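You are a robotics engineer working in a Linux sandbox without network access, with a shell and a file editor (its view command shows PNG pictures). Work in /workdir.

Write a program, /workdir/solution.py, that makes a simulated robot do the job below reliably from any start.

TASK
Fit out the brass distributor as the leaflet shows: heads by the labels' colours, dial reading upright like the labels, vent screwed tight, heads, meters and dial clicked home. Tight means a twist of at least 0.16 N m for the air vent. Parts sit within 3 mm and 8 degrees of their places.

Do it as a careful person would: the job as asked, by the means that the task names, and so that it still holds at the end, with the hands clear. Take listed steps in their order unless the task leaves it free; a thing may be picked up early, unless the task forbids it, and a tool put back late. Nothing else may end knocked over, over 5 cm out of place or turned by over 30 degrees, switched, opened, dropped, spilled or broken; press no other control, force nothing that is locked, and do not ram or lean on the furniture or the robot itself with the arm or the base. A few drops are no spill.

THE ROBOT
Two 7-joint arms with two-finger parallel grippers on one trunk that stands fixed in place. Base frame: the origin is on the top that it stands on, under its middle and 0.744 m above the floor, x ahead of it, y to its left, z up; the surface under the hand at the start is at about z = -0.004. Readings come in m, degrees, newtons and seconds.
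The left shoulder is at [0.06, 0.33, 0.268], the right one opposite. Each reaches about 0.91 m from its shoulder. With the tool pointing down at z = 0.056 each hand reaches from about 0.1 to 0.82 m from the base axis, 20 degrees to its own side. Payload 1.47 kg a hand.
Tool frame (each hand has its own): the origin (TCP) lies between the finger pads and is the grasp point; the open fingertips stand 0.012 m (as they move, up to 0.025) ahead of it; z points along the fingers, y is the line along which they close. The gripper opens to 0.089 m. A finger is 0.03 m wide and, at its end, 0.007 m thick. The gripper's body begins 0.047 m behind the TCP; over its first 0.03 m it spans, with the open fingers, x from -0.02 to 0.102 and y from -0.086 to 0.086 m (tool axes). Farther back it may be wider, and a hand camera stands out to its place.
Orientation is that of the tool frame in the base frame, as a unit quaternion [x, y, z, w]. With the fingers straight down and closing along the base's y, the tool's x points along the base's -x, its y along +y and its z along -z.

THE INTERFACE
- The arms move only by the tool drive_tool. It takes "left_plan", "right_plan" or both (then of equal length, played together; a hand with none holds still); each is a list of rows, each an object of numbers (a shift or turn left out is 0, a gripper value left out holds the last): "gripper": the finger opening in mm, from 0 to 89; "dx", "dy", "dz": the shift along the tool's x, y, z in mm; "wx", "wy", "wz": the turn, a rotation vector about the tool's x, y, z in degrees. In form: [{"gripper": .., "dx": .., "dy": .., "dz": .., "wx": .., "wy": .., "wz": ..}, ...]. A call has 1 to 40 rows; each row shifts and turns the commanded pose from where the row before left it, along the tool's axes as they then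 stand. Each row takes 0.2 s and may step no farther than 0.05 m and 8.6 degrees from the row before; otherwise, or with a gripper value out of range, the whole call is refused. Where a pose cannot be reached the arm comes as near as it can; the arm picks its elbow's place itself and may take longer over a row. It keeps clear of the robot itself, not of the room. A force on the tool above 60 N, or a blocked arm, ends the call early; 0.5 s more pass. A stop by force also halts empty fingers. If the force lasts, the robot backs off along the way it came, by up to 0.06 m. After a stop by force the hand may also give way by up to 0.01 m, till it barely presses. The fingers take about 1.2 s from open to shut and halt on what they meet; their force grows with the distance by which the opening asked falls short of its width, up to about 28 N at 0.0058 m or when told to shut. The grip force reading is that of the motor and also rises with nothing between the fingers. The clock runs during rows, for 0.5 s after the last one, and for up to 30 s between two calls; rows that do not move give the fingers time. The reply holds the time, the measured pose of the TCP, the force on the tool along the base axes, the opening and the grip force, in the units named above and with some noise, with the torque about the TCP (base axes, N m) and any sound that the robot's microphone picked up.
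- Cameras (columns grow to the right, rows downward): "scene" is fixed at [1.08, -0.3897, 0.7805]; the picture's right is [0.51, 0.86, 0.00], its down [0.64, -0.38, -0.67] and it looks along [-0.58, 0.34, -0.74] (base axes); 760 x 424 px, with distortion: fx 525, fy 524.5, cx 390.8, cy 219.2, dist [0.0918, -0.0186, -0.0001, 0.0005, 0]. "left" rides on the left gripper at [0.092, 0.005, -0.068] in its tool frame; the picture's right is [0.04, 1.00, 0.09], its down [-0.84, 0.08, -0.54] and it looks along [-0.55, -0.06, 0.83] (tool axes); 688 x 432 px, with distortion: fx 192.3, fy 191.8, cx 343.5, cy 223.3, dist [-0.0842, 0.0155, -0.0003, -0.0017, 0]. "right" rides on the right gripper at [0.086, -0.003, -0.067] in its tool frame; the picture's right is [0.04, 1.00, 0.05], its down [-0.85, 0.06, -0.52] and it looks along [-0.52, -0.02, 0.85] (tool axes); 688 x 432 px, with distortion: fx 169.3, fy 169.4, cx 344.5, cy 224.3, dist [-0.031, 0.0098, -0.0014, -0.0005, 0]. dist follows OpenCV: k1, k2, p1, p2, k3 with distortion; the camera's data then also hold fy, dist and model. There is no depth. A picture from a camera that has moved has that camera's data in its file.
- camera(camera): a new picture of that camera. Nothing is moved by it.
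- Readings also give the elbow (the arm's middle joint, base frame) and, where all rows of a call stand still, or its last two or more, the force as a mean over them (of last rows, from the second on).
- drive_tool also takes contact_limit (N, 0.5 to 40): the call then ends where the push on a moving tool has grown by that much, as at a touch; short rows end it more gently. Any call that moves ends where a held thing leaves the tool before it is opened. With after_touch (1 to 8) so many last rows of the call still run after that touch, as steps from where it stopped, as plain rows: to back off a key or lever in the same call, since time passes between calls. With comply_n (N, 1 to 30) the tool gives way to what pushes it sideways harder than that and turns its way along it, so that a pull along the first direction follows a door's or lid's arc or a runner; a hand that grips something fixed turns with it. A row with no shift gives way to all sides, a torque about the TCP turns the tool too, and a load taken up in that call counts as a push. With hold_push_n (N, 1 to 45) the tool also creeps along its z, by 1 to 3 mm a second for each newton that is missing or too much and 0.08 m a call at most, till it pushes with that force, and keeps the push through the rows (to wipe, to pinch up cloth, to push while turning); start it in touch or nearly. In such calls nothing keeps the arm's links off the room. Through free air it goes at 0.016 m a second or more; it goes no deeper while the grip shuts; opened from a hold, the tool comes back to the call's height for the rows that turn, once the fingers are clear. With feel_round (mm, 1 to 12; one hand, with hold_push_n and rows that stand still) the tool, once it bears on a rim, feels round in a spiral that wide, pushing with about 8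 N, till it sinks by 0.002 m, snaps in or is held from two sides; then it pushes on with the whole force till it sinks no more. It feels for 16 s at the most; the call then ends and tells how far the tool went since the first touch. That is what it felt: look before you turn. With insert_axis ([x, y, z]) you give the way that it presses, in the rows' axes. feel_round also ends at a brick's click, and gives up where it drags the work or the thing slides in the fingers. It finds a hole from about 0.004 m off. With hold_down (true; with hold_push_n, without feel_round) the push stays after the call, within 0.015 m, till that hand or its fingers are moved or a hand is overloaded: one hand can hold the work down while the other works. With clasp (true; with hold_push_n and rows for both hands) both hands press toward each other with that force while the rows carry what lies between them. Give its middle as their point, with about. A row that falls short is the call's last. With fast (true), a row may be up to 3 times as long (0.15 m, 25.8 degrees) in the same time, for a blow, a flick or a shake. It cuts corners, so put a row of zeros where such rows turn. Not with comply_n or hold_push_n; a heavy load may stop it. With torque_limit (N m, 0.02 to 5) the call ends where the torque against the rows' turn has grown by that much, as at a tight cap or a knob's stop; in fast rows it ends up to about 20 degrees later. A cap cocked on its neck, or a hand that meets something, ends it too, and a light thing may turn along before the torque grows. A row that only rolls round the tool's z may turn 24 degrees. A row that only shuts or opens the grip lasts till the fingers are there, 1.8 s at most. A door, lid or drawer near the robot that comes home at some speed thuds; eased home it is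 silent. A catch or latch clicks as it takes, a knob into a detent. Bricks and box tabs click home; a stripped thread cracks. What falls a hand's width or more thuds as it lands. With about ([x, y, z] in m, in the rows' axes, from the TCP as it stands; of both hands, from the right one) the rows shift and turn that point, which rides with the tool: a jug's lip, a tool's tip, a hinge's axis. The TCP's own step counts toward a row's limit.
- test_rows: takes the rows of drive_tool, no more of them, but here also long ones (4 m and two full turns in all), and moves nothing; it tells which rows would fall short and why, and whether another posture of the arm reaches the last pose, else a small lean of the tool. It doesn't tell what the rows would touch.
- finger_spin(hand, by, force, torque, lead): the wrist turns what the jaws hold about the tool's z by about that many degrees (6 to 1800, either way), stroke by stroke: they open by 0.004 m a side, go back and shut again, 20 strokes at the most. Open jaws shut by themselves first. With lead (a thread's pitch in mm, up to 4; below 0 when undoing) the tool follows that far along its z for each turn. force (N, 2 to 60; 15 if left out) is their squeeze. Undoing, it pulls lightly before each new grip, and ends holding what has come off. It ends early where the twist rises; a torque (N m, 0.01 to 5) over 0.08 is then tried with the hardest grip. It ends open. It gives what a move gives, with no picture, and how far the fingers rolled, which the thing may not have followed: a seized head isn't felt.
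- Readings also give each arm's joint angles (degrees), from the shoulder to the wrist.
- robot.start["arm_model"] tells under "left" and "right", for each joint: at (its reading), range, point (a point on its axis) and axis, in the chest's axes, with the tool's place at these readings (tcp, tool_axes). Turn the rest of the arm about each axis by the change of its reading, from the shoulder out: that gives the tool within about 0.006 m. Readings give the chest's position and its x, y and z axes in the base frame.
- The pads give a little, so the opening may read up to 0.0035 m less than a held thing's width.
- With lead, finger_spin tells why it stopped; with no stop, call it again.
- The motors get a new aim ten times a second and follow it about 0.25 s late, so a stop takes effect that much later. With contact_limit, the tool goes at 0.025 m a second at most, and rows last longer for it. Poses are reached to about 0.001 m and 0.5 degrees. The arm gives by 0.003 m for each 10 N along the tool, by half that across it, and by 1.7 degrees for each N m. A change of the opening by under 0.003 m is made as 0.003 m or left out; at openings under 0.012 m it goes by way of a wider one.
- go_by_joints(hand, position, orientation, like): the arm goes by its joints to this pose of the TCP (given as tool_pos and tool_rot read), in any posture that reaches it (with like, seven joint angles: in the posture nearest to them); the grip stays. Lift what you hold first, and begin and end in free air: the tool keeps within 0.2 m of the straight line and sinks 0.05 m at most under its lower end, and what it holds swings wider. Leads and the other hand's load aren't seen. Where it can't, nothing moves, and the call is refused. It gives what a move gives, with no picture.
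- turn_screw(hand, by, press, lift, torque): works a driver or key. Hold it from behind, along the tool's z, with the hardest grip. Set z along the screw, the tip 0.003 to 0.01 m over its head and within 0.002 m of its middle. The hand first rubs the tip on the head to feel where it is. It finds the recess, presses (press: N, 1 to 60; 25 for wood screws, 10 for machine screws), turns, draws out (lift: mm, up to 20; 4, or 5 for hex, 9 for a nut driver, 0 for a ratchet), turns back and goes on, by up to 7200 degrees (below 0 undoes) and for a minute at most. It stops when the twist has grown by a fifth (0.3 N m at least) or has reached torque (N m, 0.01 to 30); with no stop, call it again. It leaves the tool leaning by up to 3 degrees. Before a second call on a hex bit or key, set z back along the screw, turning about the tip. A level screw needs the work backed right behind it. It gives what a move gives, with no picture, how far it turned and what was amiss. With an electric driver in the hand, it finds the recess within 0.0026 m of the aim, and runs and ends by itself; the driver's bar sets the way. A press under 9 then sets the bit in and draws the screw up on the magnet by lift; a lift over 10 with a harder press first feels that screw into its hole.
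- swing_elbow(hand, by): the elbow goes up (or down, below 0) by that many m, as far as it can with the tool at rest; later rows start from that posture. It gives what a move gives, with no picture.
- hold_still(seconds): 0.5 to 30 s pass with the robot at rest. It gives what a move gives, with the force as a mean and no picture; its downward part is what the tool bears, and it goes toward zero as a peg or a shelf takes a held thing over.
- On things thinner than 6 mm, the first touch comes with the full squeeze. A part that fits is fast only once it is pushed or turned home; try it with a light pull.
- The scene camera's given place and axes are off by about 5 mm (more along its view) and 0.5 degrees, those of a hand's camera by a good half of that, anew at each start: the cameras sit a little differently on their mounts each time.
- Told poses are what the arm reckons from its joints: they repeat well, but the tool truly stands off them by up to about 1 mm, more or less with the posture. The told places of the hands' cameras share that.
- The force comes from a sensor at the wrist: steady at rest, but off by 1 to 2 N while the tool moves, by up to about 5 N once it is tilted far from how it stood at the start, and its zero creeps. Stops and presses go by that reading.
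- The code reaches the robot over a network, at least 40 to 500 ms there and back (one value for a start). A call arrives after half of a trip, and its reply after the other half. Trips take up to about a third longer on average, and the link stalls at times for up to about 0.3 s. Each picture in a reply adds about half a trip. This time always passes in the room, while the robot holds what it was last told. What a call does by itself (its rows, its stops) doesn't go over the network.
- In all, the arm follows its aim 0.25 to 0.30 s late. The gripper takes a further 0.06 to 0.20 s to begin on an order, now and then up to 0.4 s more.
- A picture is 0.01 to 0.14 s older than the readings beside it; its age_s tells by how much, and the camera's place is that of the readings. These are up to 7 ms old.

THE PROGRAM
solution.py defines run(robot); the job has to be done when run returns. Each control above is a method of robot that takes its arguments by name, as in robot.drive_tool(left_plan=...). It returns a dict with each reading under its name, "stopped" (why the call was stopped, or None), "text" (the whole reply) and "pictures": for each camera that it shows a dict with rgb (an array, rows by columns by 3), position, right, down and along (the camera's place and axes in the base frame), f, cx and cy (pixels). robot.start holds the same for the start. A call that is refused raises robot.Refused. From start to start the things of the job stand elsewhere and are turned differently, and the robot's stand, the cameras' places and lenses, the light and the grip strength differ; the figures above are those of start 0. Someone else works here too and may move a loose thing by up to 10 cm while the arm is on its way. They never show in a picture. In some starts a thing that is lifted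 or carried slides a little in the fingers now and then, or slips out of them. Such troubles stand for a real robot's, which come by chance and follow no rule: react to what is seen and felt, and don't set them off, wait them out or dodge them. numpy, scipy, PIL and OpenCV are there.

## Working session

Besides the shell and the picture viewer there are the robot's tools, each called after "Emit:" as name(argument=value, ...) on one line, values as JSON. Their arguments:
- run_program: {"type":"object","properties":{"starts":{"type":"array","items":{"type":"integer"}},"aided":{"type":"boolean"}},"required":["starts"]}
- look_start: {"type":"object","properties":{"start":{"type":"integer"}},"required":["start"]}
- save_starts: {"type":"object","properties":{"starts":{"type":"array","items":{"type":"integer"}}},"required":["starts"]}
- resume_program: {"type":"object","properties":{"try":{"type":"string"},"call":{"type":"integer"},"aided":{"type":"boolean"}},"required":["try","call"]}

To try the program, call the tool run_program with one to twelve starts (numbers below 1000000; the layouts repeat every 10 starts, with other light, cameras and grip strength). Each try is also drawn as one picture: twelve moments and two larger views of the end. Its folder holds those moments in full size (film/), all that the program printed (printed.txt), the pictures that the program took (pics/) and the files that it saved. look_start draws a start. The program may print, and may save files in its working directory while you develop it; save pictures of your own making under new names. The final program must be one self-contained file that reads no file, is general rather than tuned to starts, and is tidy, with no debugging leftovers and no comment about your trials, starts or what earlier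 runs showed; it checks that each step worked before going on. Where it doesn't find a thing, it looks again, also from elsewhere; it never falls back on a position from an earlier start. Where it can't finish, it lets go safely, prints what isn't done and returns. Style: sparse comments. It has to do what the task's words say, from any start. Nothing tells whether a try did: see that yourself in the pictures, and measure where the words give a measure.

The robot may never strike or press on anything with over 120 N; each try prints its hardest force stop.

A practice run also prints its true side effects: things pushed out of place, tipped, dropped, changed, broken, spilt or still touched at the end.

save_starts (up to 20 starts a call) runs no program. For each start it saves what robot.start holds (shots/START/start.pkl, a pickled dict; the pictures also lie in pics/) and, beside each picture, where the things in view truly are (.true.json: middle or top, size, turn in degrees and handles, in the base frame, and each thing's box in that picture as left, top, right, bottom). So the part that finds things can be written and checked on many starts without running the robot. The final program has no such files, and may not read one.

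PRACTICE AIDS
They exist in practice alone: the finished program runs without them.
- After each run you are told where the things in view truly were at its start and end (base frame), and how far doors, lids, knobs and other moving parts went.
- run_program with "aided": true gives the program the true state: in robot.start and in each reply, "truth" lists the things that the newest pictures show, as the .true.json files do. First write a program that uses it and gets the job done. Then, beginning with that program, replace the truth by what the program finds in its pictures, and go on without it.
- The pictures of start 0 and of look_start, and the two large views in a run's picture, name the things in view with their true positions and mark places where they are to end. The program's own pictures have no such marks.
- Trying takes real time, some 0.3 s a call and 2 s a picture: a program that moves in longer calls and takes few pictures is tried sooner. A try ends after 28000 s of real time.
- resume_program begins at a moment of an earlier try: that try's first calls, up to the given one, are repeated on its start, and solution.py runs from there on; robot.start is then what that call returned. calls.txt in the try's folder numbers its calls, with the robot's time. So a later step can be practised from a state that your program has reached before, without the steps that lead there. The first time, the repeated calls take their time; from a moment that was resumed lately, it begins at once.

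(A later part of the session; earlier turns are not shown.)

Emit:
run_program(starts=[0], aided=true)

```text
start 0: the program ran to its end; ended at 23 s after 28 calls; force stops 0; side effects: none; picture: runs/002_start0/film.png
truly, at the start (base frame, m): brass distributor middle [0.496, -0.067, 0.036], turned -81.0 degrees; valve insert middle [0.643, -0.298, 0.022], turned -136.0 degrees; valve insert middle [0.666, -0.381, 0.022], turned 61.0 degrees; valve insert middle [0.559, -0.318, 0.022], turned 129.0 degrees; red valve head middle [0.6, 0.101, 0.022], turned -46.0 degrees; flow meter middle [0.517, -0.269, 0.014], turned -24.0 degrees; green valve head middle [0.487, 0.174, 0.022], turned -158.0 degrees; flow meter middle [0.449, -0.355, 0.014], turned -173.0 degrees; blue valve head middle [0.601, 0.219, 0.019], turned 9.0 degrees; flow meter middle [0.463, -0.404, 0.014], turned 44.0 degrees; air vent middle [0.393, 0.103, 0.019], turned 30.0 degrees; temperature dial middle [0.381, 0.248, 0.02], turned -167.0 degrees; distributor parts board middle [0.51, -0.076, 0.011], turned 98.0 degrees; distributor leaflet middle [0.214, -0.027, 0.129], turned 106.0 degrees
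truly, at the end (base frame, m): brass distributor middle [0.496, -0.067, 0.036], turned -81.0 degrees; valve insert middle [0.643, -0.298, 0.022], turned -136.0 degrees; valve insert middle [0.666, -0.381, 0.022], turned 61.0 degrees; valve insert middle [0.559, -0.318, 0.022], turned 129.0 degrees; red valve head middle [0.6, 0.101, 0.022], turned -46.0 degrees; flow meter middle [0.517, -0.269, 0.014], turned -24.0 degrees; green valve head middle [0.487, 0.174, 0.022], turned -158.0 degrees; flow meter middle [0.449, -0.355, 0.014], turned -173.0 degrees; blue valve head middle [0.601, 0.219, 0.019], turned 9.0 degrees; flow meter middle [0.463, -0.404, 0.014], turned 44.0 degrees; air vent middle [0.393, 0.103, 0.019], turned 30.0 degrees; temperature dial middle [0.381, 0.248, 0.02], turned -167.0 degrees; distributor parts board middle [0.51, -0.076, 0.011], turned 98.0 degrees; distributor leaflet middle [0.214, -0.027, 0.129], turned 106.0 degrees
en', 'truth', 'pictures']
{'stopped': None, 'text': 'left hand would fall short: row 2, 3 (row 2: joint 2, 7 at its end (1 is at the shoulder); short by 0.001 m and 165.0 degrees; no clear posture reaches the last pose from here)', 'left hand would fall short': 'row 2, 3 (row 2: joint 2, 7 at its end (1 is at the shoulder); short by 0.001 m and 165.0 degrees; no clear posture reaches the last pose from here)', 'truth': [{'name': 'brass distributor', 'centre': [0.496, -0.067, 0.036], 'size': [0.273, 0.153, 0.064], 'yaw': -81.0, 'tilt': 0, 'foot_top_z': [0.005, 0.068]}, {'name': 'valve insert', 'centre': [0.643, -0.298, 0.022], 'size': [0.02, 0.02, 0.036], 'yaw': -136.0, 'tilt': 0, 'foot_top_z': [0.005, 0.04]}, {'name': 'valve insert', 'centre': [0.666, -0.381, 0.022], 'size': [0.02, 0.02, 0.036], 'yaw': 61.0, 'tilt':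 0, 'foot_top_z': [0.005, 0.04]}, {'name': 'valve insert', 'centre': [0.559, -0.318, 0.022], 'size': [0.02, 0.02, 0.036], 'yaw': 129.0, 'tilt': 0, 'foot_top_z': [0.005, 0.04]}, {'name': 'red valve head', 'centre': [0.6, 0.101, 0.022], 'size': [0.036, 0.036, 0.046], 'yaw': -46.0, 'tilt': 92, 'foot_top_z': [-0.001, 0.045]}, {'name': 'flow meter', 'centre': [0.517, -0.269, 0.014], 'size': [0.021, 0.021, 0.057], 'yaw': -24.0, 'tilt': 96, 'foot_top_z': [-0.001, 0.029]}, {'name': 'green valve head', 'centre': [0.487, 0.174, 0.022], 'size': [0.036, 0.036, 0.046], 'yaw': -158.0, 'tilt': 90, 'foot_top_z': [-0.003, 0.047]}, {'name': 'flow meter', 'centre': [0.449, -0.355, 0.014], 'size': [0.021, 0.021, 0.057], 'yaw': -173.0, 'tilt': 98, 'foot_top_z': [0.0, 0.028]}, {'name': 'blue valve head', 'centre': [0.601, 0.219, 0.019], 'size': [0.036, 0.036, 0.046], 'yaw': 9.0, 'tilt': 108, 'foot_top_z': [-0.006, 0.043]}, {'name': 'flow meter', 'centre': [0.463, -0.404, 0.014], 'size': [0.021, 0.021, 0.057], 'yaw': 44.0, 'tilt': 96, 'foot_top_z': [-0.001, 0.029]}, {'name': 'air vent', 'centre': [0.393, 0.103, 0.019], 'size': [0.03, 0.03, 0.051], 'yaw': 30.0, 'tilt': 90, 'foot_top_z': [0.002, 0.037]}, {'name': 'temperature dial', 'centre': [0.381, 0.248, 0.02], 'size': [0.039, 0.039, 0.032], 'yaw': -167.0, 'tilt': 0, 'foot_top_z': [0.005, 0.036]}, {'name': 'distributor parts board', 'centre': [0.51, -0.076, 0.011], 'size': [0.731, 0.24, 0.029], 'yaw': 98.0, 'tilt': 0, 'foot_top_z': [-0.004, 0.025]}, {'name': 'distributor leaflet', 'centre': [0.214, -0.027, 0.129], 'size': [0.42, 0.193, 0.265], 'yaw': 106.0, 'tilt': 0, 'foot_top_z': [-0.004, 0.261]}], 'pictures': {}}
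```

```bash
cd /workdir; ls runs/002_start0 runs/002_start0/*/; cat runs/002_start0/calls.txt | cut -c1-200; head -c 7000 runs/002_start0/printed.txt | cut -c1-700
```

```text
runs/002_start0:
calls.txt
film
film.png
pics
printed.txt
solution.py

runs/002_start0/film/:
00_0s.png
01_5s.png
02_5s.png
03_10s.png
04_10s.png
05_17s.png
06_17s.png
07_21s.png
08_21s.png
09_23s.png
10_23s.png
11_23s.png

runs/002_start0/pics/:
000_left.json
000_left.png
000_right.json
000_right.png
000_scene.json
000_scene.png
002_right.json
002_right.png
004_right.json
004_right.png
007_right.json
007_right.png
009_right.json
009_right.png
012_left.json
012_left.png
014_left.json
014_left.png
016_left.json
016_left.png
019_left.json
019_left.png
021_left.json
021_left.png
024_left.json
024_left.png
025_scene.json
025_scene.png
027_left.json
027_left.png
029_left.json
029_left.png
030_scene.json
030_scene.png
1 2.0 s drive_tool
2 2.1 s camera
3 3.1 s drive_tool
4 3.2 s camera
5 5.2 s drive_tool
6 5.2 s camera
7 7.8 s drive_tool
8 7.9 s camera
9 10.5 s drive_tool
10 10.6 s camera
11 12.1 s drive_tool
12 12.1 s camera
13 14.5 s drive_tool
14 14.5 s camera
15 17.1 s drive_tool
16 17.2 s camera
17 18.1 s drive_tool
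18 18.2 s camera
19 19.8 s drive_tool
20 20.6 s drive_tool
21 20.7 s camera
22 20.8 s camera
23 21.6 s drive_tool
24 21.6 s camera
25 22.5 s drive_tool
26 22.5 s camera
27 22.6 s camera
28 22.7 s test_rows
['Refused', 'start']
[{"name": "brass distributor", "centre": [0.496, -0.067, 0.036], "size": [0.273, 0.153, 0.064], "yaw": -81.0, "tilt": 0, "foot_top_z": [0.005, 0.068]}, {"name": "valve insert", "centre": [0.643, -0.298, 0.022], "size": [0.02, 0.02, 0.036], "yaw": -136.0, "tilt": 0, "foot_top_z": [0.005, 0.04]}, {"name": "valve insert", "centre": [0.666, -0.381, 0.022], "size": [0.02, 0.02, 0.036], "yaw": 61.0, "tilt": 0, "foot_top_z": [0.005, 0.04]}, {"name": "valve insert", "centre": [0.559, -0.318, 0.022], "size": [0.02, 0.02, 0.036], "yaw": 129.0, "tilt": 0, "foot_top_z": [0.005, 0.04]}, {"name": "red valve head", "centre": [0.6, 0.101, 0.022], "size": [0.036, 0.036, 0.046], "yaw": -46.0, "tilt": 92, "foo
time_s: 2.0
left_tool_pos: [0.4617, 0.0221, 0.3263]
left_tool_rot: [0.0, 1.0, 0.0, 0.0]
left_ft_force: [-0.1, -0.1, 0.0]
left_torque: [0.02, 0.0, 0.0]
left_finger_gap: 0.0889
left_grasp_force: 0.0
left_joint angles: [27.8, 5.4, 10.2, 94.5, -1.0, 80.2, -141.8]
left_elbow: [0.1259, 0.2849, 0.555]
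right_tool_pos: [0.4994, -0.3296, 0.1201]
right_tool_rot: [-0.002, 1.0, 0.001, -0.002]
right_ft_force: [0.2, 0.1, -0.1]
right_torque: [0.01, 0.02, 0.0]
right_finger_gap: 0.0889
right_grasp_force: 0.1
right_joint angles: [101.1, -20.6, -98.9, 131.0, -27.1, 49.4, -160.1]
right_elbow: [0.1318, -0.428, 0.5399]
right joints allow a turn about the tool's z of: [350.0, -40.0]
chest position: [0.0001, 0.0, 0.2679]
chest axes: [[1.0, 0.0001, 0.0], [-0.0001, 1.0, 0.0], [0.0, 0.0, 1.0]] ['stopped', 'text', 'time_s', 'left_tool_pos', 'left_tool_rot', 'left_ft_force', 'left_torque', 'left_finger_gap', 'left_grasp_force', 'left_joint angles', 'left_elbow', 'right_tool_pos', 'right_tool_rot', 'right_ft_force', 'right_torque', 'right_finger_gap', 'right_grasp_force', 'right_joint angles', 'right_elbow', "right joints allow a turn about the tool's z of", 'chest position', 'chest axes', 'truth', 'pictures'] []
CAM taken ['stopped', 'text', 'taken', 'truth', 'pictures']
time_s: 3.1
left_tool_pos: [0.4618, 0.0221, 0.3262]
left_tool_rot: [0.0, 1.0, 0.0, -0.001]
left_ft_force: [0.0, -0.1, -0.1]
left_torque: [0.02, 0.0, 0.0]
left_finger_gap: 0.0889
left_grasp_force: 0.1
left_joint angles: [27.8, 5.4, 10.2, 94.5, -1.0, 80.3, -141.8]
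left_elbow: [0.1259, 0.2849, 0.555]
right_tool_pos: [0.561, -0.3201, 0.0703]
right_tool_rot: [0.003, 1.0, -0.001, 0.002]
right_ft_force: [-0.1, 0.3, 0.5]
right_torque: [-0.04, -0.02, 0.0]
right_finger_gap: 0.0889
right_grasp_force: 0.0
right_joint angles: [126.1, -34.5, -120.8, 118.6, -40.1, 49.4, -151.0]
right_elbow: [0.2069, -0.456, 0.4941]
right joints allow a turn about the tool's z of: [310.0, -30.0]
chest position: [0.0001, 0.0, 0.2679]
chest axes: [[1.0, 0.0001, 0.0], [-0.0001, 1.0, 0.0], [0.0, 0.0, 1.0]] ['stopped', 'text', 'time_s', 'left_tool_pos', 'left_tool_rot', 'left_ft_force', 'left_torque', 'left_finger_gap', 'left_grasp_force', 'left_joint angles', 'left_elbow', 'right_tool_pos', 'right_tool_rot', 'right_ft_force', 'right_torque', 'right_finger_gap', 'right_grasp_force', 'right_joint angles', 'right_elbow', "right joints allow a turn about the tool's z of", 'chest position', 'chest axes', 'truth', 'pictures'] []
CAM taken ['stopped', 'text', 'taken', 'truth', 'pictures']
time_s: 5.2
left_tool_pos: [0.4617, 0.022, 0.3261]
left_tool_rot: [0.0, 1.0, 0.0, -0.001]
left_ft_force: [0.1, -0.3, -0.3]
left_torque: [0.04, 0.02, -0.01]
left_finger_gap: 0.0889
left_grasp_force: 0.0
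left_joint angles: [27.8, 5.5, 10.2, 94.4, -1.0, 80.3, -141.8]
left_elbow: [0.1259, 0.2849, 0.555]
right_tool_pos: [0.4601, -0.3811, 0.0499]
right_tool_rot: [-0.002, 1.0, -0.001, 0.001]
right_ft_force: [0.0, -0.3, 0.1]
right_torque: [0.04, 0.01, -0.01]
right_finger_gap: 0.0889
right_grasp_force: 0.1
right_joint angles: [100.3, -22.0, -110.0, 140.9, -36.1, 36.8, -161.1]
right_elbow: [0.131, -0.446, 0.533]
right joints allow a turn about the tool's z of: [360.0, -30.0]
chest position: [0.0001, 0.0, 0.2679]
chest axes: [[1.0, 0.0, 0.0], [0.0, 1.0, 0.0], [0.0, 0.0, 1.0]] ['stopped', 'text', 'time_s', 'left_tool_pos', 'left_tool_rot', 'left_ft_force', 'left_torque', 'left_finger_gap', 'left_grasp_force', 'left_joint angles', 'left_elbow', 'right_tool_pos', 'right_tool_rot', 'right_ft_force', 'right_torque', 'right_finger_gap', 'right_grasp_force', 'right_joint angles', 'right_elbow', "right joints allow a turn about the tool's z of", 'chest position', 'chest axes', 'truth', 'pictures'] []
CAM taken ['stopped', 'text', 'taken', 'truth', 'pictures']
time_s: 7.8
left_tool_pos: [0.4618, 0.022, 0.3261]
left_tool_rot: [0.0, 1.0, 0.0, -0.001]
left_ft_force: [0.1, -0.4, 0.1]
left_torque: [0.06, 0.02, 0.0]
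left_finger_gap: 0.0889
left_grasp_force: 0.0
left_joint angles: [27.8, 5.5, 10.2, 94.4, -1.0, 80.3, -141.8]
left_elbow: [0.1259, 0.2849, 0.555]
right_tool_pos: [0.4505, -0.45, 0.25]
right_tool_rot: [0.001, 1.0, 0.001, -0.002]
right_ft_force: [0.1, -0.2, -0.2]
right_torque: [0.03, 0.02, -0.01]
right_finger_gap: 0.0201
right_grasp_force: 0.1
right_joint angles: [63.4, -38.9, -65.3, 124.0, -35.6, 77.6, -167.0]
right_elbow: [0.0281, -0.501, 0.5103]
right joints allow a turn about the tool's z of: [360.0, -30.0]
chest position: [0.0001, 0.0, 0.2679]
chest axes: [[1.0, 0.0, 0.0], [0.0, 1.0, 0.0], [0.0, 0.0, 1.0]] ['stopped', 'text', 'time_s', 'left_tool_pos', 'left_tool_rot', 'left_ft_force', 'left_torque', 'left_finger_gap', 'left_grasp_force', 'left_joint angles', 'left_elbow', 'right_tool_pos', 'right_tool_rot', 'right_ft_force', 'right_torque', 'right_finger_gap', 'right_grasp_force', 'right_joint angles', 'right_elbow', "right joints allow a turn about the tool's
```

View /workdir/runs/002_start0/film.png

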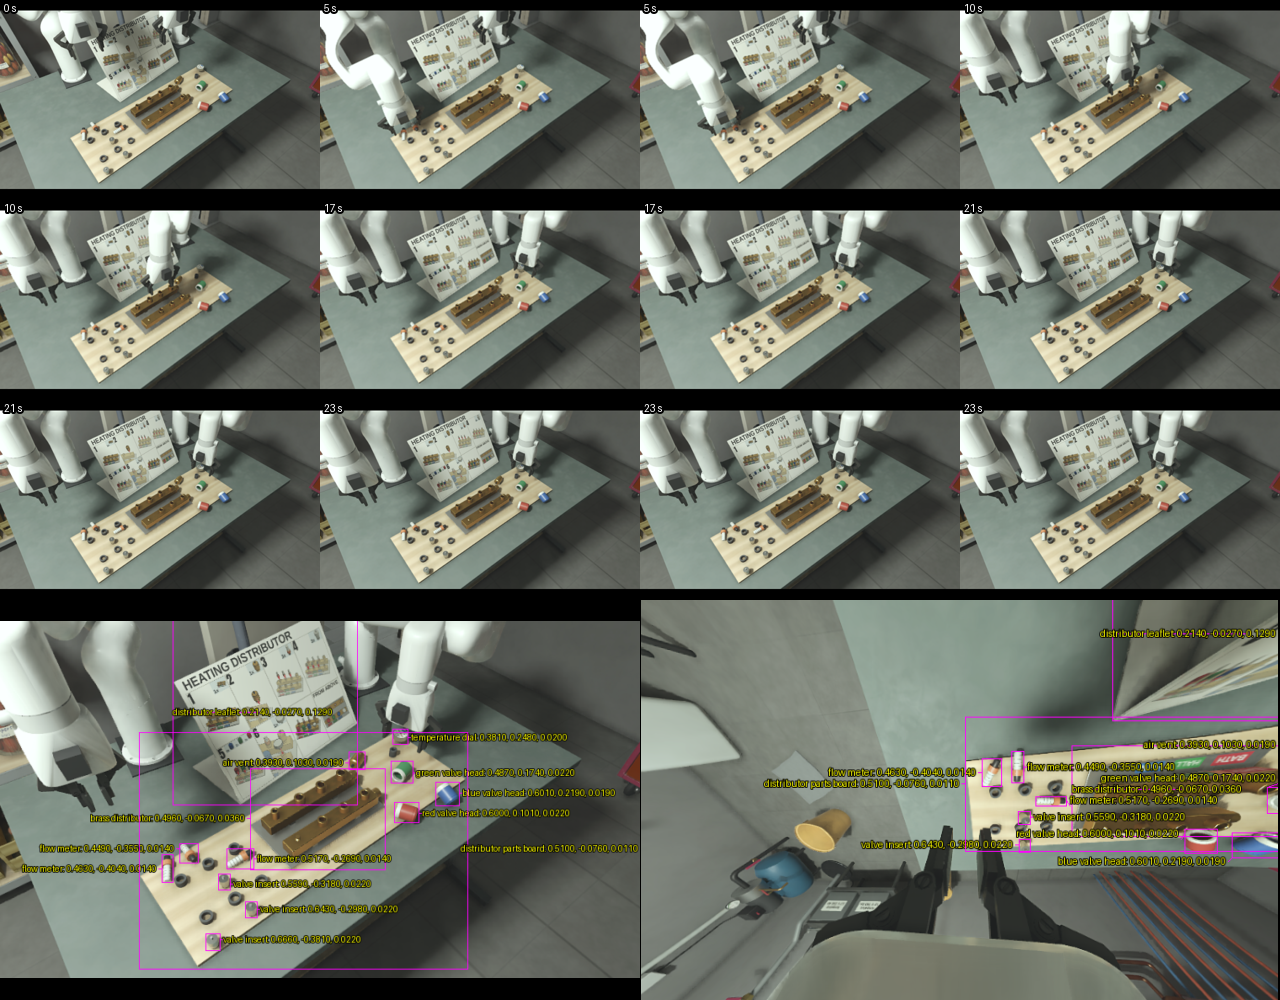

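```bash
cd /workdir; grep -v -E "^(chest|CAM|right_|left_(ft|torque|finger|grasp|elbow))" runs/002_start0/printed.txt | cut -c1-400 | tail -62; cat > mont.py <<'EOF'
import sys,cv2,numpy as np
out=sys.argv[1]; cols=int(sys.argv[2]); sc=float(sys.argv[3])
im=[cv2.imread(f) for f in sys.argv[4:]]
h,w=im[0].shape[:2]
im=[cv2.resize(i,(int(w*sc),int(h*sc)),interpolation=cv2.INTER_CUBIC if sc>1 else cv2.INTER_AREA) for i in im]
for i,f in zip(im,sys.argv[4:]): cv2.putText(i,f.split('/')[-1],(3,14),0,0.5,(0,255,255),1)
while len(im)%cols: im.append(im[0]*0)
cv2.imwrite(out,np.vstack([np.hstack(im[i:i+cols]) for i in range(0,len(im),cols)]))
EOF
cd runs/002_start0/pics; python3 /workdir/mont.py /workdir/v/a.png 2 1.4 002_right.png 004_right.png 007_right.png 012_left.png 014_left.png 016_left.png
```

```text
left_tool_pos: [0.4617, 0.022, 0.3261]
left_tool_rot: [0.0, 1.0, 0.0, -0.001]
left_joint angles: [27.8, 5.5, 10.2, 94.4, -1.0, 80.3, -141.8]
right joints allow a turn about the tool's z of: [360.0, -30.0]
time_s: 7.8
left_tool_pos: [0.4618, 0.022, 0.3261]
left_tool_rot: [0.0, 1.0, 0.0, -0.001]
left_joint angles: [27.8, 5.5, 10.2, 94.4, -1.0, 80.3, -141.8]
right joints allow a turn about the tool's z of: [360.0, -30.0]
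time_s: 10.5
left_tool_pos: [0.5002, -0.06, 0.1408]
left_tool_rot: [0.0, 1.0, 0.0, -0.001]
left_joint angles: [31.7, 27.8, 11.9, 94.7, -6.5, 58.2, -134.4]
left joints allow a turn about the tool's z of: [70.0, -340.0]
time_s: 12.1
left_tool_pos: [0.5431, -0.0589, 0.1395]
left_tool_rot: [0.0, 0.974, -0.001, -0.225]
left_joint angles: [29.2, 66.9, 14.6, 27.9, 2.2, 107.0, -142.2]
left hand out of reach, approached as far as the arm can: row 4 (row 4: the arm is stretched; short by 0.007 m and 4.0 degrees)
left joints allow a turn about the tool's z of: [30.0, -320.0]
time_s: 14.5
left_tool_pos: [0.4993, 0.17, 0.0813]
left_tool_rot: [-0.001, 1.0, 0.0, -0.001]
left_joint angles: [9.4, 12.6, 10.6, 128.1, -3.5, 39.6, -157.4]
left joints allow a turn about the tool's z of: [20.0, -360.0]
time_s: 17.1
left_tool_pos: [0.4438, 0.2206, 0.0664]
left_tool_rot: [0.534, 0.846, 0.001, 0.003]
left_joint angles: [-65.8, 101.6, 101.1, 136.1, -90.5, 105.7, -175.4]
left hand out of reach, approached as far as the arm can: row 9 (row 9: joint 7 at its end (1 is at the shoulder); short by 0.003 m and 3.0 degrees)
left joints allow a turn about the tool's z of: [0.0, -350.0]
time_s: 18.1
left_tool_pos: [0.4411, 0.2169, 0.0647]
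left_tool_rot: [0.538, 0.843, 0.003, 0.0]
left_joint angles: [-64.6, 103.8, 101.6, 136.2, -91.7, 108.0, -175.3]
left hand out of reach, approached as far as the arm can: row 1 (row 1: joint 7 at its end (1 is at the shoulder); short by 0.027 m and 6.0 degrees)
left joints allow a turn about the tool's z of: [0.0, -350.0]
time_s: 19.8
left_tool_pos: [0.4387, 0.2088, 0.0767]
left_tool_rot: [0.549, 0.836, 0.003, -0.004]
left_joint angles: [-62.9, 100.3, 102.6, 135.3, -88.3, 106.7, -175.1]
left hand out of reach, approached as far as the arm can: row 1 (row 1: joint 7 at its end (1 is at the shoulder); short by 0.021 m and 3.0 degrees)
left joints allow a turn about the tool's z of: [0.0, -350.0]
time_s: 20.6
left_tool_pos: [0.4387, 0.2089, 0.0768]
left_tool_rot: [0.549, 0.836, 0.003, -0.004]
left_joint angles: [-62.9, 100.3, 102.6, 135.3, -88.3, 106.7, -175.1]
left hand out of reach, approached as far as the arm can: row 1 (row 1: joint 7 at its end (1 is at the shoulder); short by 0.016 m and 8.0 degrees)
left joints allow a turn about the tool's z of: [0.0, -350.0]
time_s: 21.6
left_tool_pos: [0.4387, 0.2089, 0.0768]
left_tool_rot: [0.549, 0.836, 0.003, -0.004]
left_joint angles: [-62.9, 100.3, 102.6, 135.3, -88.3, 106.7, -175.1]
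left hand out of reach, approached as far as the arm can: row 1 (row 1: joint 7 at its end (1 is at the shoulder); short by 0.016 m and 8.0 degrees)
left joints allow a turn about the tool's z of: [0.0, -350.0]
time_s: 22.5
left_tool_pos: [0.4382, 0.2081, 0.0768]
left_tool_rot: [0.549, 0.836, -0.002, -0.004]
left_joint angles: [-63.1, 100.5, 102.6, 135.2, -88.1, 106.5, -175.2]
left hand out of reach, approached as far as the arm can: row 1 (row 1: joint 7 at its end (1 is at the shoulder); short by 0.024 m and 8.0 degrees)
left joints allow a turn about the tool's z of: [0.0, -350.0]
{'stopped': None, 'text': 'left hand would fall short: row 2, 3 (row 2: joint 2, 7 at its end (1 is at the shoulder); short by 0.001 m and 165.0 degrees; no clear posture reaches the last pose from here)', 'left hand would fall short': 'row 2, 3 (row 2: joint 2, 7 at its end (1 is at the shoulder); short by 0.001 m and 165.0 degrees; no clear posture reaches the last pose from here)', 'truth': [{'
```

View /workdir/v/a.png

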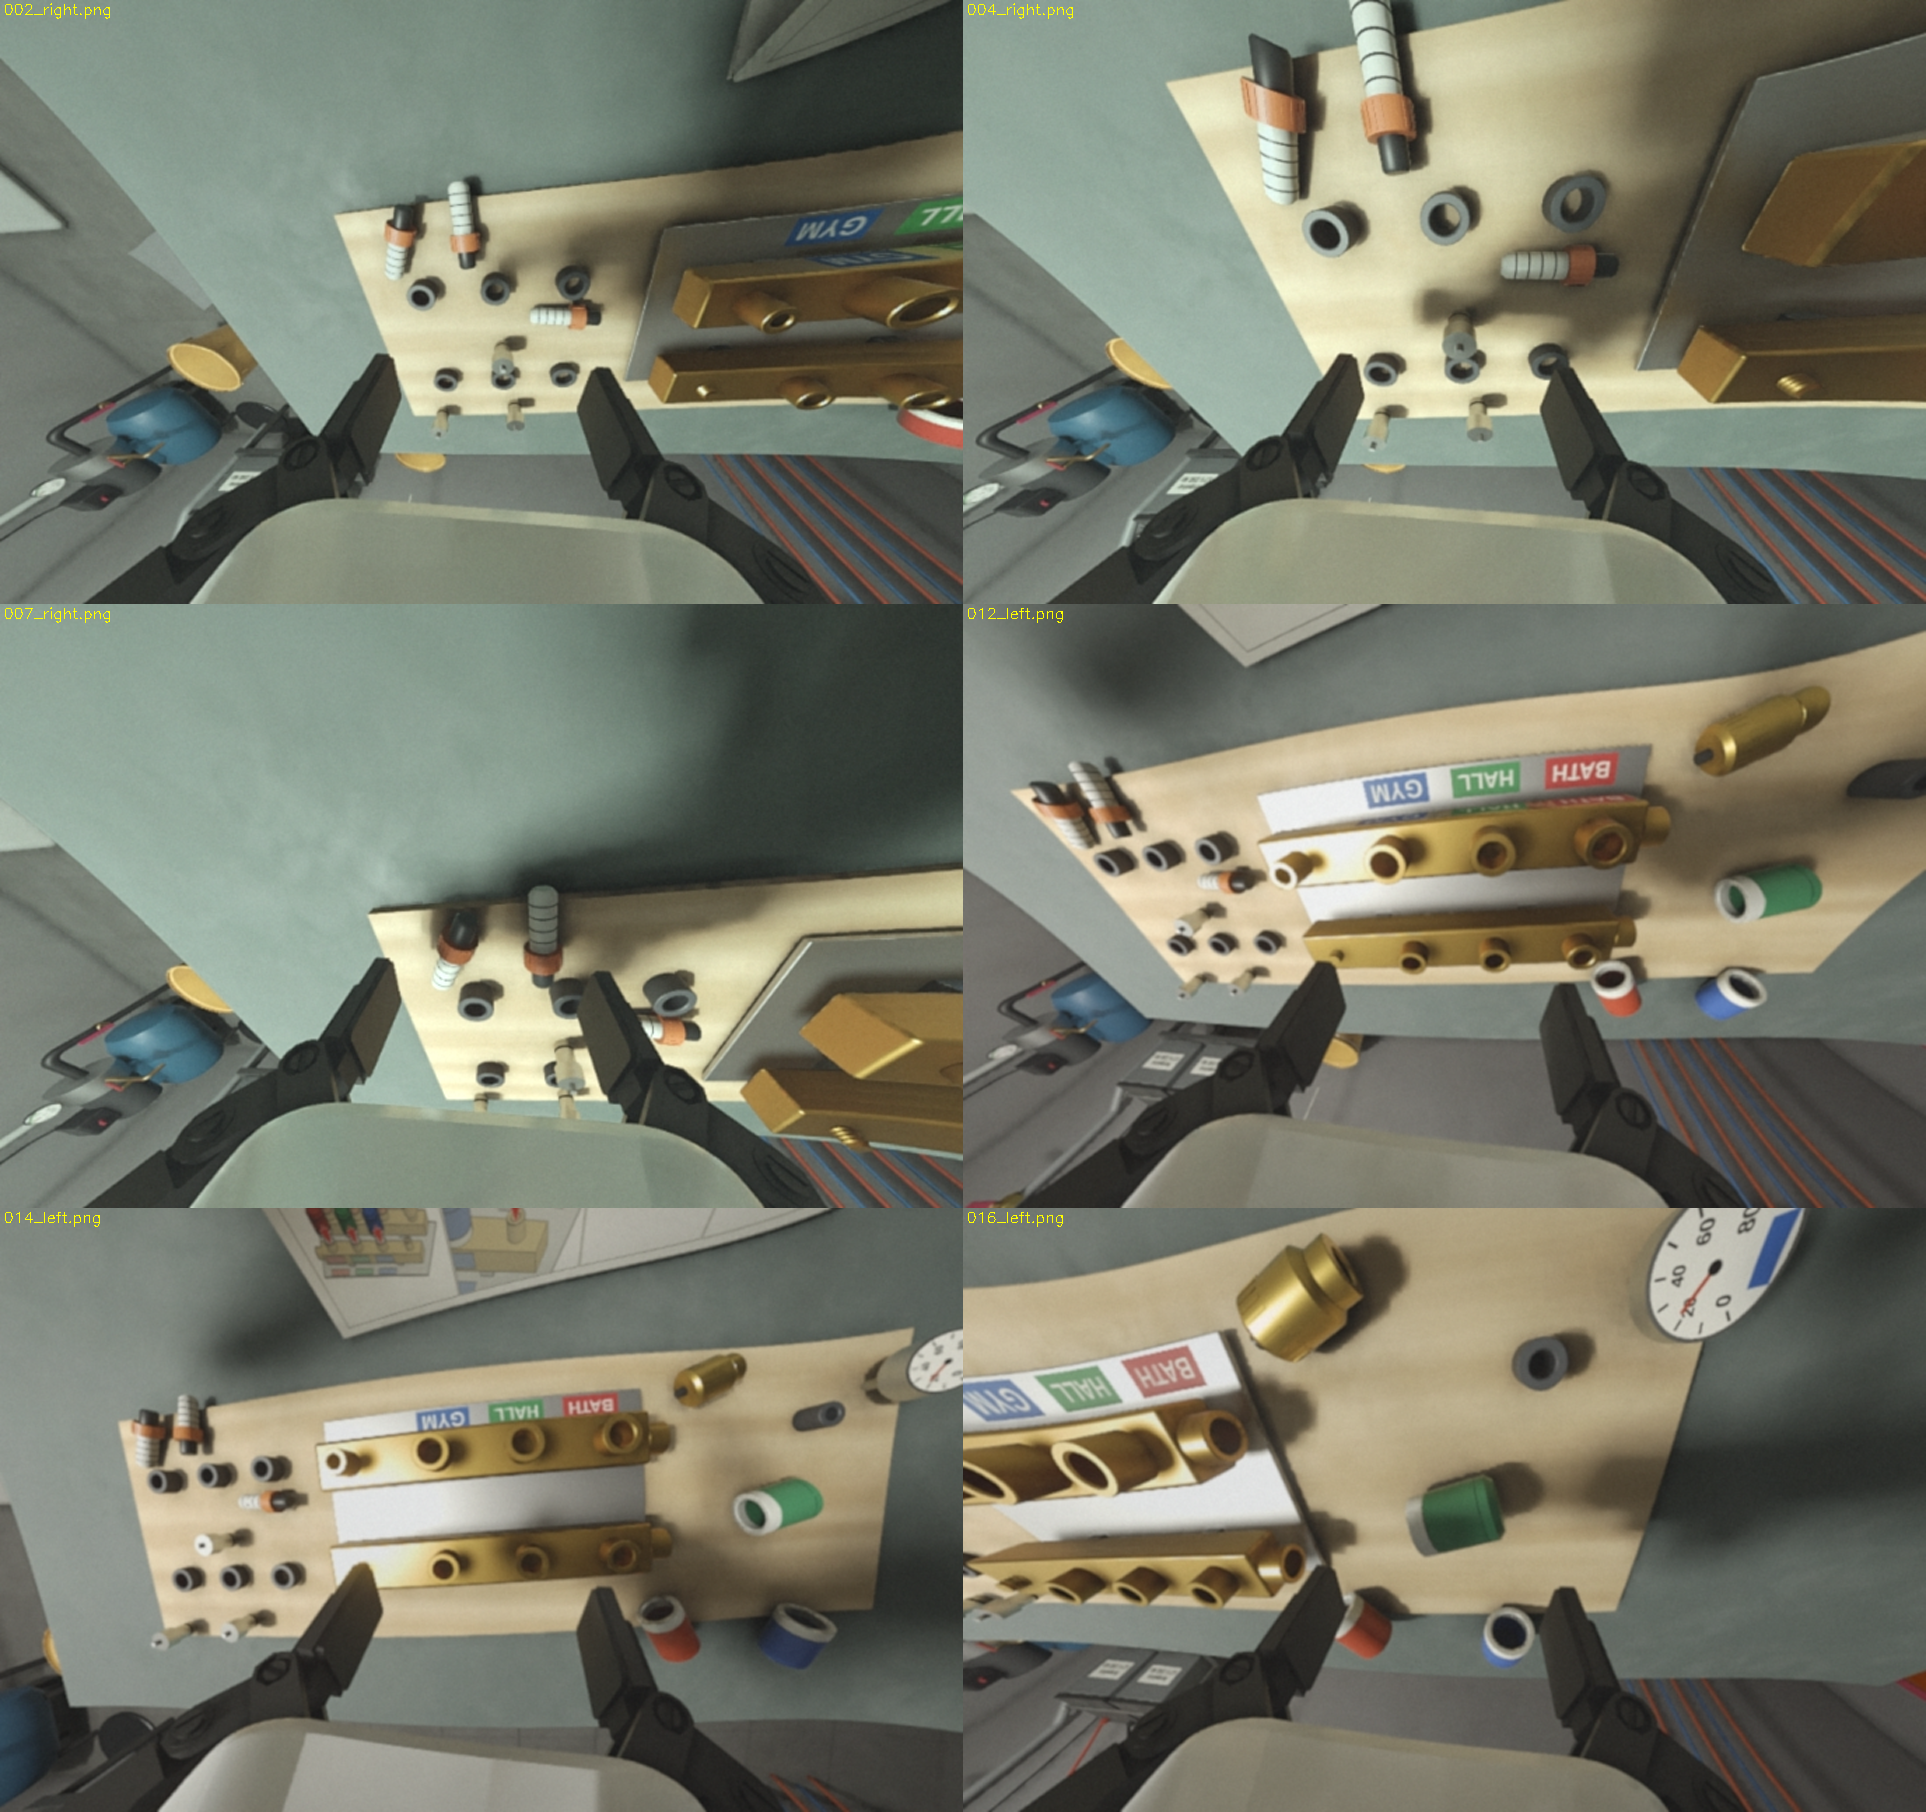

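```bash
cd /workdir; pip list 2>/dev/null | head -40; lscpu | grep -E "Model name|Flags" | cut -c1-200; mkdir -p src exp; cat > exp/base.py <<'EOF'
import numpy as np, pickle, json, time
from scipy.spatial.transform import Rotation as Rot
UP=np.array([0,0,1.0])
def unit(v):
    v=np.asarray(v,float); return v/(np.linalg.norm(v,axis=-1,keepdims=True)+1e-12)
def turn(axis,deg): return Rot.from_rotvec(unit(axis)*np.radians(deg)).as_matrix()
class Kin:
    def __init__(s,m,chest):
        s.at=np.radians(m['at']); s.lo,s.hi=np.radians(m['range']).T
        s.pt=np.array(m['point'])+chest; s.ax=unit(m['axis']); s.tcp=np.array(m['tcp'])+chest
        s.R=np.array(m['tool_axes']).T
        s.K=np.array([np.cross(np.eye(3),a) for a in s.ax]); s.K2=s.K@s.K
    def fk(s,q):
        q=np.atleast_2d(q); n=len(q); d=q-s.at
        R=np.tile(np.eye(3),(n,1,1)); p=np.tile(s.pt[0],(n,1)); P=[];A=[]
        nxt=np.vstack([s.pt[1:],s.tcp])-s.pt
        for j in range(7):
            P.append(p);A.append(R@s.ax[j])
            R=R@(np.eye(3)+np.sin(d[:,j])[:,None,None]*s.K[j]+(1-np.cos(d[:,j]))[:,None,None]*s.K2[j])
            p=p+R@nxt[j]
        return p,R@s.R,np.stack(P,1),np.stack(A,1)
    def ik(s,p,R,q,it=40):
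        q=q.copy()
        for i in range(it):
            t,M,P,A=s.fk(q)
            e=np.hstack([p-t,0.3*Rot.from_matrix(R@M.transpose(0,2,1)).as_rotvec()])
            J=np.concatenate([np.cross(A,t[:,None]-P),0.3*A],2).transpose(0,2,1)
            dq=(J.transpose(0,2,1)@np.linalg.solve(J@J.transpose(0,2,1)+4e-4*np.eye(6),e[...,None]))[...,0]
            dq*=np.minimum(1,0.5/(np.abs(dq).max(1,keepdims=True)+1e-9))
            q=np.clip(q+dq,s.lo+0.15,s.hi-0.15)
        return q,np.linalg.norm(e,axis=1),P
class Bot:
    def __init__(s,robot):
        s.robot=robot; s.r=robot.start; s.pics=[]
        am=robot.start.get('arm_model') or AM
        s.kin={h:Kin(am[h],np.array(s.r['chest position'])) for h in ('left','right')}
        s.rng=np.random.default_rng(0); s.truth=robot.start.get('truth')
    def call(s,name,**k):
        t=time.time()
        try: r=getattr(s.robot,name)(**k)
        except s.robot.Refused as e:
            print(name,'REFUSED',e); return None
        if 'time_s' in r: s.r=r
        if r.get('truth'): s.truth=r['truth']
        h=k.get('hand') or ('left' if 'left_plan' in k else 'right')
        ex={a:b for a,b in r.items() if not a.startswith(('left_','right_','chest','text','truth','pictures','time_s','left joints','right joints')) and b is not None}
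        if name!='camera':
            print(name,{a:b for a,b in k.items() if a not in('left_plan','right_plan','position','orientation','like','hand')},r.get('time_s'),h,r.get(h+'_tool_pos'),'F',r.get(h+'_ft_force'),'T',r.get(h+'_torque'),'gap',r.get(h+'_finger_gap'),r.get(h+'_grasp_force'),'q',np.round(r.get(h+'_joint angles',0)).astype(int),ex,'rt %.1f'%(time.time()-t))
        return r
    def pose(s,h): return np.array(s.r[h+'_tool_pos']), Rot.from_quat(s.r[h+'_tool_rot']).as_matrix()
    def q(s,h): return np.radians(s.r[h+'_joint angles'])
    def move(s,h,p=None,R=None,g=None,step=0.03,still=0,**k):
        p0,R0=s.pose(h); p=p0 if p is None else np.array(p); R=R0 if R is None else R
        rv=Rot.from_matrix(R0.T@R).as_rotvec()
        n=int(max(np.linalg.norm(p-p0)/step,np.degrees(np.linalg.norm(rv))/8))+1
        rows=[];Rc=R0
        for i in range(n):
            d=Rc.T@(p-p0)/n*1000; w=np.degrees(rv)/n
            rows.append(dict(dx=d[0],dy=d[1],dz=d[2],wx=w[0],wy=w[1],wz=w[2]))
            if g is not None: rows[-1]['gripper']=g
            Rc=Rc@Rot.from_rotvec(rv/n).as_matrix()
        return s.call('drive_tool',**{h+'_plan':rows+[{'dx':0}]*still},**k)
    def grip(s,h,g): return s.call('drive_tool',**{h+'_plan':[{'gripper':g},{'dx':0}]})
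    def solve(s,h,p,R):
        K=s.kin[h]; q0=s.q(h)
        seeds=np.radians([0,20,0,90,0,70,0])+s.rng.normal(size=(60,7))*np.radians([30,15,30,15,50,30,100])
        seeds[0]=q0
        q,e,P=K.ik(np.array(p),R,np.clip(seeds,K.lo,K.hi))
        c=(e>1e-3)*100+e*1000-10*P[:,3,2]+0.1*np.abs(q-q0).sum(1)+0.3*np.abs(q[:,2])+0.2*np.abs(q[:,4])
        i=c.argmin()
        return q[i] if e[i]<1e-3 else None
    def go(s,h,p,R):
        q=s.solve(h,p,R)
        if q is None: print('NO IK',p); return None
        print('  want',np.round(p,4),np.round(np.degrees(q)))
        return s.call('go_by_joints',hand=h,position=[float(x) for x in p],orientation=Rot.from_matrix(R).as_quat().tolist(),like=np.degrees(q).tolist())
    def cam(s,h):
        r=s.call('camera',camera=h); p=dict(r['pictures'][h]); p['name']=h; p['truth']=r.get('truth')
        p['read']={a:b for a,b in s.r.items() if a.startswith(('left_','right_'))}
        s.pics.append(p); return p
    def save(s): pickle.dump(s.pics,open('pics.pkl','wb'))
    def things(s,n): return [t for t in s.truth if n in t['name']]
def down(yaw,pitch=0):
    """yaw: azimuth of the tool's x (camera side); pitch>0 lifts the camera side."""
    return turn(UP,yaw+180)@Rot.from_quat([0,1,0,0]).as_matrix()@turn([0,1,0],pitch)
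def view(b,h,t,yaw,pitch,dist,off=-8):
    R=down(yaw,pitch); d=R@turn([0,1,0],-32-off)@np.array([0,0,1.])
    p=np.array(t)-d*dist-R@np.array([0.089,0,-0.068])
    return p,R
EOF
python3 - <<'EOF'
import pickle
d=pickle.load(open('/workdir/shots/0/start.pkl','rb'))
open('/workdir/exp/base.py','a').write('AM='+repr(d['arm_model'])+'\n')
exec(open('/workdir/exp/base.py').read())
K=Kin(AM['left'],np.array([0,0,0.268]))
print(K.fk(np.radians([29.2, 66.9, 14.6, 27.9, 2.2, 107.0, -142.2]))[:2],Rot.from_quat([0.0, 0.974, -0.001, -0.225]).as_matrix())
print(K.fk(np.radians([-65.8, 101.6, 101.1, 136.1, -90.5, 105.7, -175.4]))[0])
print(np.round(K.fk(np.zeros(7))[2],4),np.round(K.fk(np.zeros(7))[3],3),K.fk(np.zeros(7))[:2])
print(down(0,30))
print(view(None,'left',[0.5,0,0],0,0,0.12),view(None,'left',[0.5,0,0],0,-30,0.09)[0])
EOF
cat > exp/e1.py <<'EOF'
def run(robot):
    b=Bot(robot)
    def look(h,t,yaw,pitch,dist,off=-8,low=False):
        p,R=view(b,h,t,yaw,pitch,dist,off)
        if low:
            if b.go(h,[p[0],p[1],0.17],R) is None: return
            b.move(h,p,R,still=2); b.cam(h); b.move(h,[p[0],p[1],0.17],R)
        else:
            if b.go(h,p,R) is None: return
            b.call('hold_still',seconds=0.5); b.cam(h)
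    b.go('right',[0.42,-0.5,0.3],down(-60))
    b.go('left',[0.48,0.05,0.3],down(-90))
    for t in ([0.215,0.05,0.17],[0.25,-0.1,0.17],[0.26,0.07,0.08],[0.29,-0.09,0.08]):
        look('left',t,16,-10,0.2,-14) if t[2]>0.1 else look('left',t,16,-5,0.2,-20)
    D=[0.496,-0.067,0.04]
    for yaw,pitch,dist in ((0,20,0.22),(0,-10,0.22),(60,0,0.2),(100,20,0.22),(110,-20,0.2),(-60,0,0.2),(-100,20,0.21),(-170,10,0.22),(-170,-25,0.2),(-120,-25,0.2)):
        look('left',D,yaw,pitch,dist)
    for t,yaw,pitch,dist in (([0.393,0.103,0.02],60,0,0.11),([0.381,0.248,0.02],0,10,0.125),([0.381,0.248,0.02],60,-25,0.1),([0.487,0.174,0.022],20,0,0.12)):
        look('left',t,yaw,pitch,dist,-22,True)
    b.go('left',[0.42,0.45,0.3],down(0))
    for t,yaw,pitch,dist in (([0.559,-0.318,0.022],-90,-25,0.09),([0.559,-0.318,0.022],-130,-35,0.1),([0.559,-0.318,0.022],0,0,0.115),([0.463,-0.404,0.014],-90,0,0.11),([0.449,-0.355,0.014],0,0,0.11)):
        look('right',t,yaw,pitch,dist,-22,True)
    for yaw,pitch,dist in ((0,20,0.22),(-80,-20,0.24),(90,10,0.22)):
        look('right',D,yaw,pitch,dist)
    b.go('right',[0.42,-0.5,0.3],down(-60)); b.cam('scene')
    b.save()
EOF
cat exp/base.py exp/e1.py > solution.py
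```

```text
(array([[ 0.54294779, -0.05850741,  0.13944299]]), array([[[-8.98227545e-01,  2.06368914e-04, -4.39533834e-01],
        [-2.79649751e-05,  1.00000006e+00,  5.28309883e-04],
        [ 4.39533703e-01,  4.87542179e-04, -8.98227505e-01]]])) [[-8.98679278e-01 -4.50314319e-04 -4.38606147e-01]
 [ 4.50314319e-04  9.99997999e-01 -1.94936065e-03]
 [ 4.38606147e-01 -1.94936065e-03 -8.98677277e-01]]
[[0.44383989 0.22056766 0.06668825]]
[[[ 0.06    0.33    0.268 ]
  [ 0.06    0.33    0.268 ]
  [ 0.06    0.33    0.561 ]
  [ 0.1125  0.33    0.561 ]
  [ 0.035   0.3301  0.9035]
  [ 0.035   0.3301  0.9035]
  [-0.041   0.33    1.0005]]] [[[ 0.  0. -1.]
  [ 0.  1.  0.]
  [-0. -0. -1.]
  [ 0.  1. -0.]
  [-0. -0. -1.]
  [ 0.  1. -0.]
  [-0. -0. -1.]]] (array([[-0.04094237,  0.3299702 ,  1.15025663]]), array([[[-1.00000130e+00,  6.11799971e-05,  2.31052171e-05],
        [-6.21388322e-05, -1.00000020e+00,  5.33617886e-05],
        [ 2.32285291e-05,  5.30403082e-05,  1.00000146e+00]]]))
[[ 8.66025404e-01 -3.14205362e-12  5.00000000e-01]
 [-2.72109826e-12 -1.00000000e+00 -1.57102681e-12]
 [ 5.00000000e-01  0.00000000e+00 -8.66025404e-01]]
(array([4.59808397e-01, 1.26284171e-13, 4.16254549e-02]), array([[ 1.00000000e+00, -3.14205362e-12,  0.00000000e+00],
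       [-3.14205362e-12, -1.00000000e+00,  0.00000000e+00],
       [ 0.00000000e+00,  0.00000000e+00, -1.00000000e+00]])) [4.61735269e-01 1.20229838e-13 3.85109452e-02]bash: lscpu: command not found
```

Emit:
run_program(starts=[0], aided=true)

```text
start 0: the program ran to its end; ended at 121 s after 92 calls; force stops 0; side effects: none; picture: runs/003_start0/film.png
truly, at the start (base frame, m): brass distributor middle [0.496, -0.067, 0.036], turned -81.0 degrees; valve insert middle [0.643, -0.298, 0.022], turned -136.0 degrees; valve insert middle [0.666, -0.381, 0.022], turned 61.0 degrees; valve insert middle [0.559, -0.318, 0.022], turned 129.0 degrees; red valve head middle [0.6, 0.101, 0.022], turned -46.0 degrees; flow meter middle [0.517, -0.269, 0.014], turned -24.0 degrees; green valve head middle [0.487, 0.174, 0.022], turned -158.0 degrees; flow meter middle [0.449, -0.355, 0.014], turned -173.0 degrees; blue valve head middle [0.601, 0.219, 0.019], turned 9.0 degrees; flow meter middle [0.463, -0.404, 0.014], turned 44.0 degrees; air vent middle [0.393, 0.103, 0.019], turned 30.0 degrees; temperature dial middle [0.381, 0.248, 0.02], turned -167.0 degrees; distributor parts board middle [0.51, -0.076, 0.011], turned 98.0 degrees; distributor leaflet middle [0.214, -0.027, 0.129], turned 106.0 degrees
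truly, at the end (base frame, m): brass distributor middle [0.496, -0.067, 0.036], turned -81.0 degrees; valve insert middle [0.643, -0.298, 0.022], turned -136.0 degrees; valve insert middle [0.666, -0.381, 0.022], turned 61.0 degrees; valve insert middle [0.559, -0.318, 0.022], turned 129.0 degrees; red valve head middle [0.6, 0.101, 0.022], turned -46.0 degrees; flow meter middle [0.517, -0.269, 0.014], turned -24.0 degrees; green valve head middle [0.487, 0.174, 0.022], turned -158.0 degrees; flow meter middle [0.449, -0.355, 0.014], turned -173.0 degrees; blue valve head middle [0.601, 0.219, 0.019], turned 9.0 degrees; flow meter middle [0.463, -0.404, 0.014], turned 44.0 degrees; air vent middle [0.393, 0.103, 0.019], turned 30.0 degrees; temperature dial middle [0.381, 0.248, 0.02], turned -167.0 degrees
169, 0.1702] F [0.3, 0.2, -0.3] T [-0.03, 0.05, 0.0] gap 0.0889 0.0 q [  0  -3   2 131   0  53   2] {} rt 0.7
  want [ 0.463  -0.3341  0.17  ] [ -0.  -8.  -0. 136.  -0.  52.  89.]
go_by_joints {} 97.9 right [0.4634, -0.334, 0.17] F [0.5, 0.1, 0.0] T [-0.02, 0.08, 0.0] gap 0.0889 0.0 q [ -6  -8   5 136   1  52  89] {} rt 1.2
drive_tool {} 99.7 right [0.4628, -0.3341, 0.0581] F [0.4, -0.2, -0.3] T [0.03, 0.06, 0.01] gap 0.0889 0.0 q [ -5   5   5 143  -1  32  90] {} rt 1.1
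drive_tool {} 101.2 right [0.463, -0.3342, 0.1702] F [0.3, 0.0, -0.4] T [0.0, 0.04, 0.0] gap 0.0889 0.0 q [ -5  -8   5 136   1  52  88] {} rt 0.7
  want [ 0.3791 -0.355   0.17  ] [ -4. -26.  -0. 151.  -0.  54.  -4.]
go_by_joints {} 103.8 right [0.3793, -0.3548, 0.1704] F [0.3, 0.2, -0.2] T [-0.03, 0.05, 0.01] gap 0.0889 0.1 q [ -4 -26  -1 152   0  54  -4] {} rt 1.2
drive_tool {} 105.6 right [0.3787, -0.3552, 0.0578] F [0.0, 0.2, -0.1] T [-0.03, 0.0, 0.01] gap 0.0889 0.0 q [ -4  -8  -1 159   0  29  -4] {} rt 1.1
drive_tool {} 107.1 right [0.3789, -0.3546, 0.1703] F [0.3, 0.1, -0.5] T [-0.01, 0.06, 0.0] gap 0.0889 0.0 q [ -4 -26  -1 151   0  54  -4] {} rt 0.7
  want [ 0.451  -0.067   0.1651] [ 34.  -4.   3. 138. -23.  32.  55.]
go_by_joints {} 109.0 right [0.4515, -0.0655, 0.1656] F [0.4, 0.2, -0.2] T [0.0, 0.04, 0.0] gap 0.0889 0.1 q [ 31  -4   6 138 -22  32  55] {} rt 1.0
hold_still {'seconds': 0.5} 110.1 right [0.4512, -0.0671, 0.1651] F [0.0, 0.1, -0.1] T [0.0, 0.01, -0.01] gap 0.0889 0.2 q [ 31  -4   6 138 -22  32  54] {} rt 0.5
  want [ 0.5064 -0.1259  0.1792] [ 17.   6.   0. 121.  25.  54.  82.]
go_by_joints {} 111.9 right [0.5071, -0.1261, 0.1798] F [0.3, 0.0, 0.1] T [0.0, 0.0, 0.02] gap 0.0889 0.0 q [ 20   6  -3 120  25  54  82] {} rt 0.8
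hold_still {'seconds': 0.5} 113.0 right [0.5067, -0.1259, 0.1796] F [-0.2, -0.1, 0.1] T [0.01, -0.04, 0.0] gap 0.0889 0.0 q [ 20   6  -3 121  25  54  82] {} rt 0.4
  want [ 0.496  -0.0896  0.171 ] [ 25.   6.   1. 121.  12.  49. -72.]
go_by_joints {} 116.9 right [0.4963, -0.0891, 0.1715] F [0.0, 0.0, 0.0] T [0.0, -0.01, 0.01] gap 0.0889 0.0 q [ 17   6   9 121  10  49 -71] {} rt 1.7
hold_still {'seconds': 0.5} 117.9 right [0.4964, -0.0892, 0.1715] F [0.1, 0.0, 0.0] T [0.0, 0.0, 0.02] gap 0.0889 0.1 q [ 17   6   9 121  10  49 -71] {} rt 0.7
  want [ 0.42 -0.5   0.3 ] [-24. -16.  -1. 121.  -0.  74.  35.]
go_by_joints {} 120.9 right [0.4203, -0.5003, 0.3001] F [0.2, -0.1, -0.4] T [0.02, 0.03, 0.0] gap 0.0889 0.0 q [-24 -15  -2 121   0  75  35] {} rt 1.3
```

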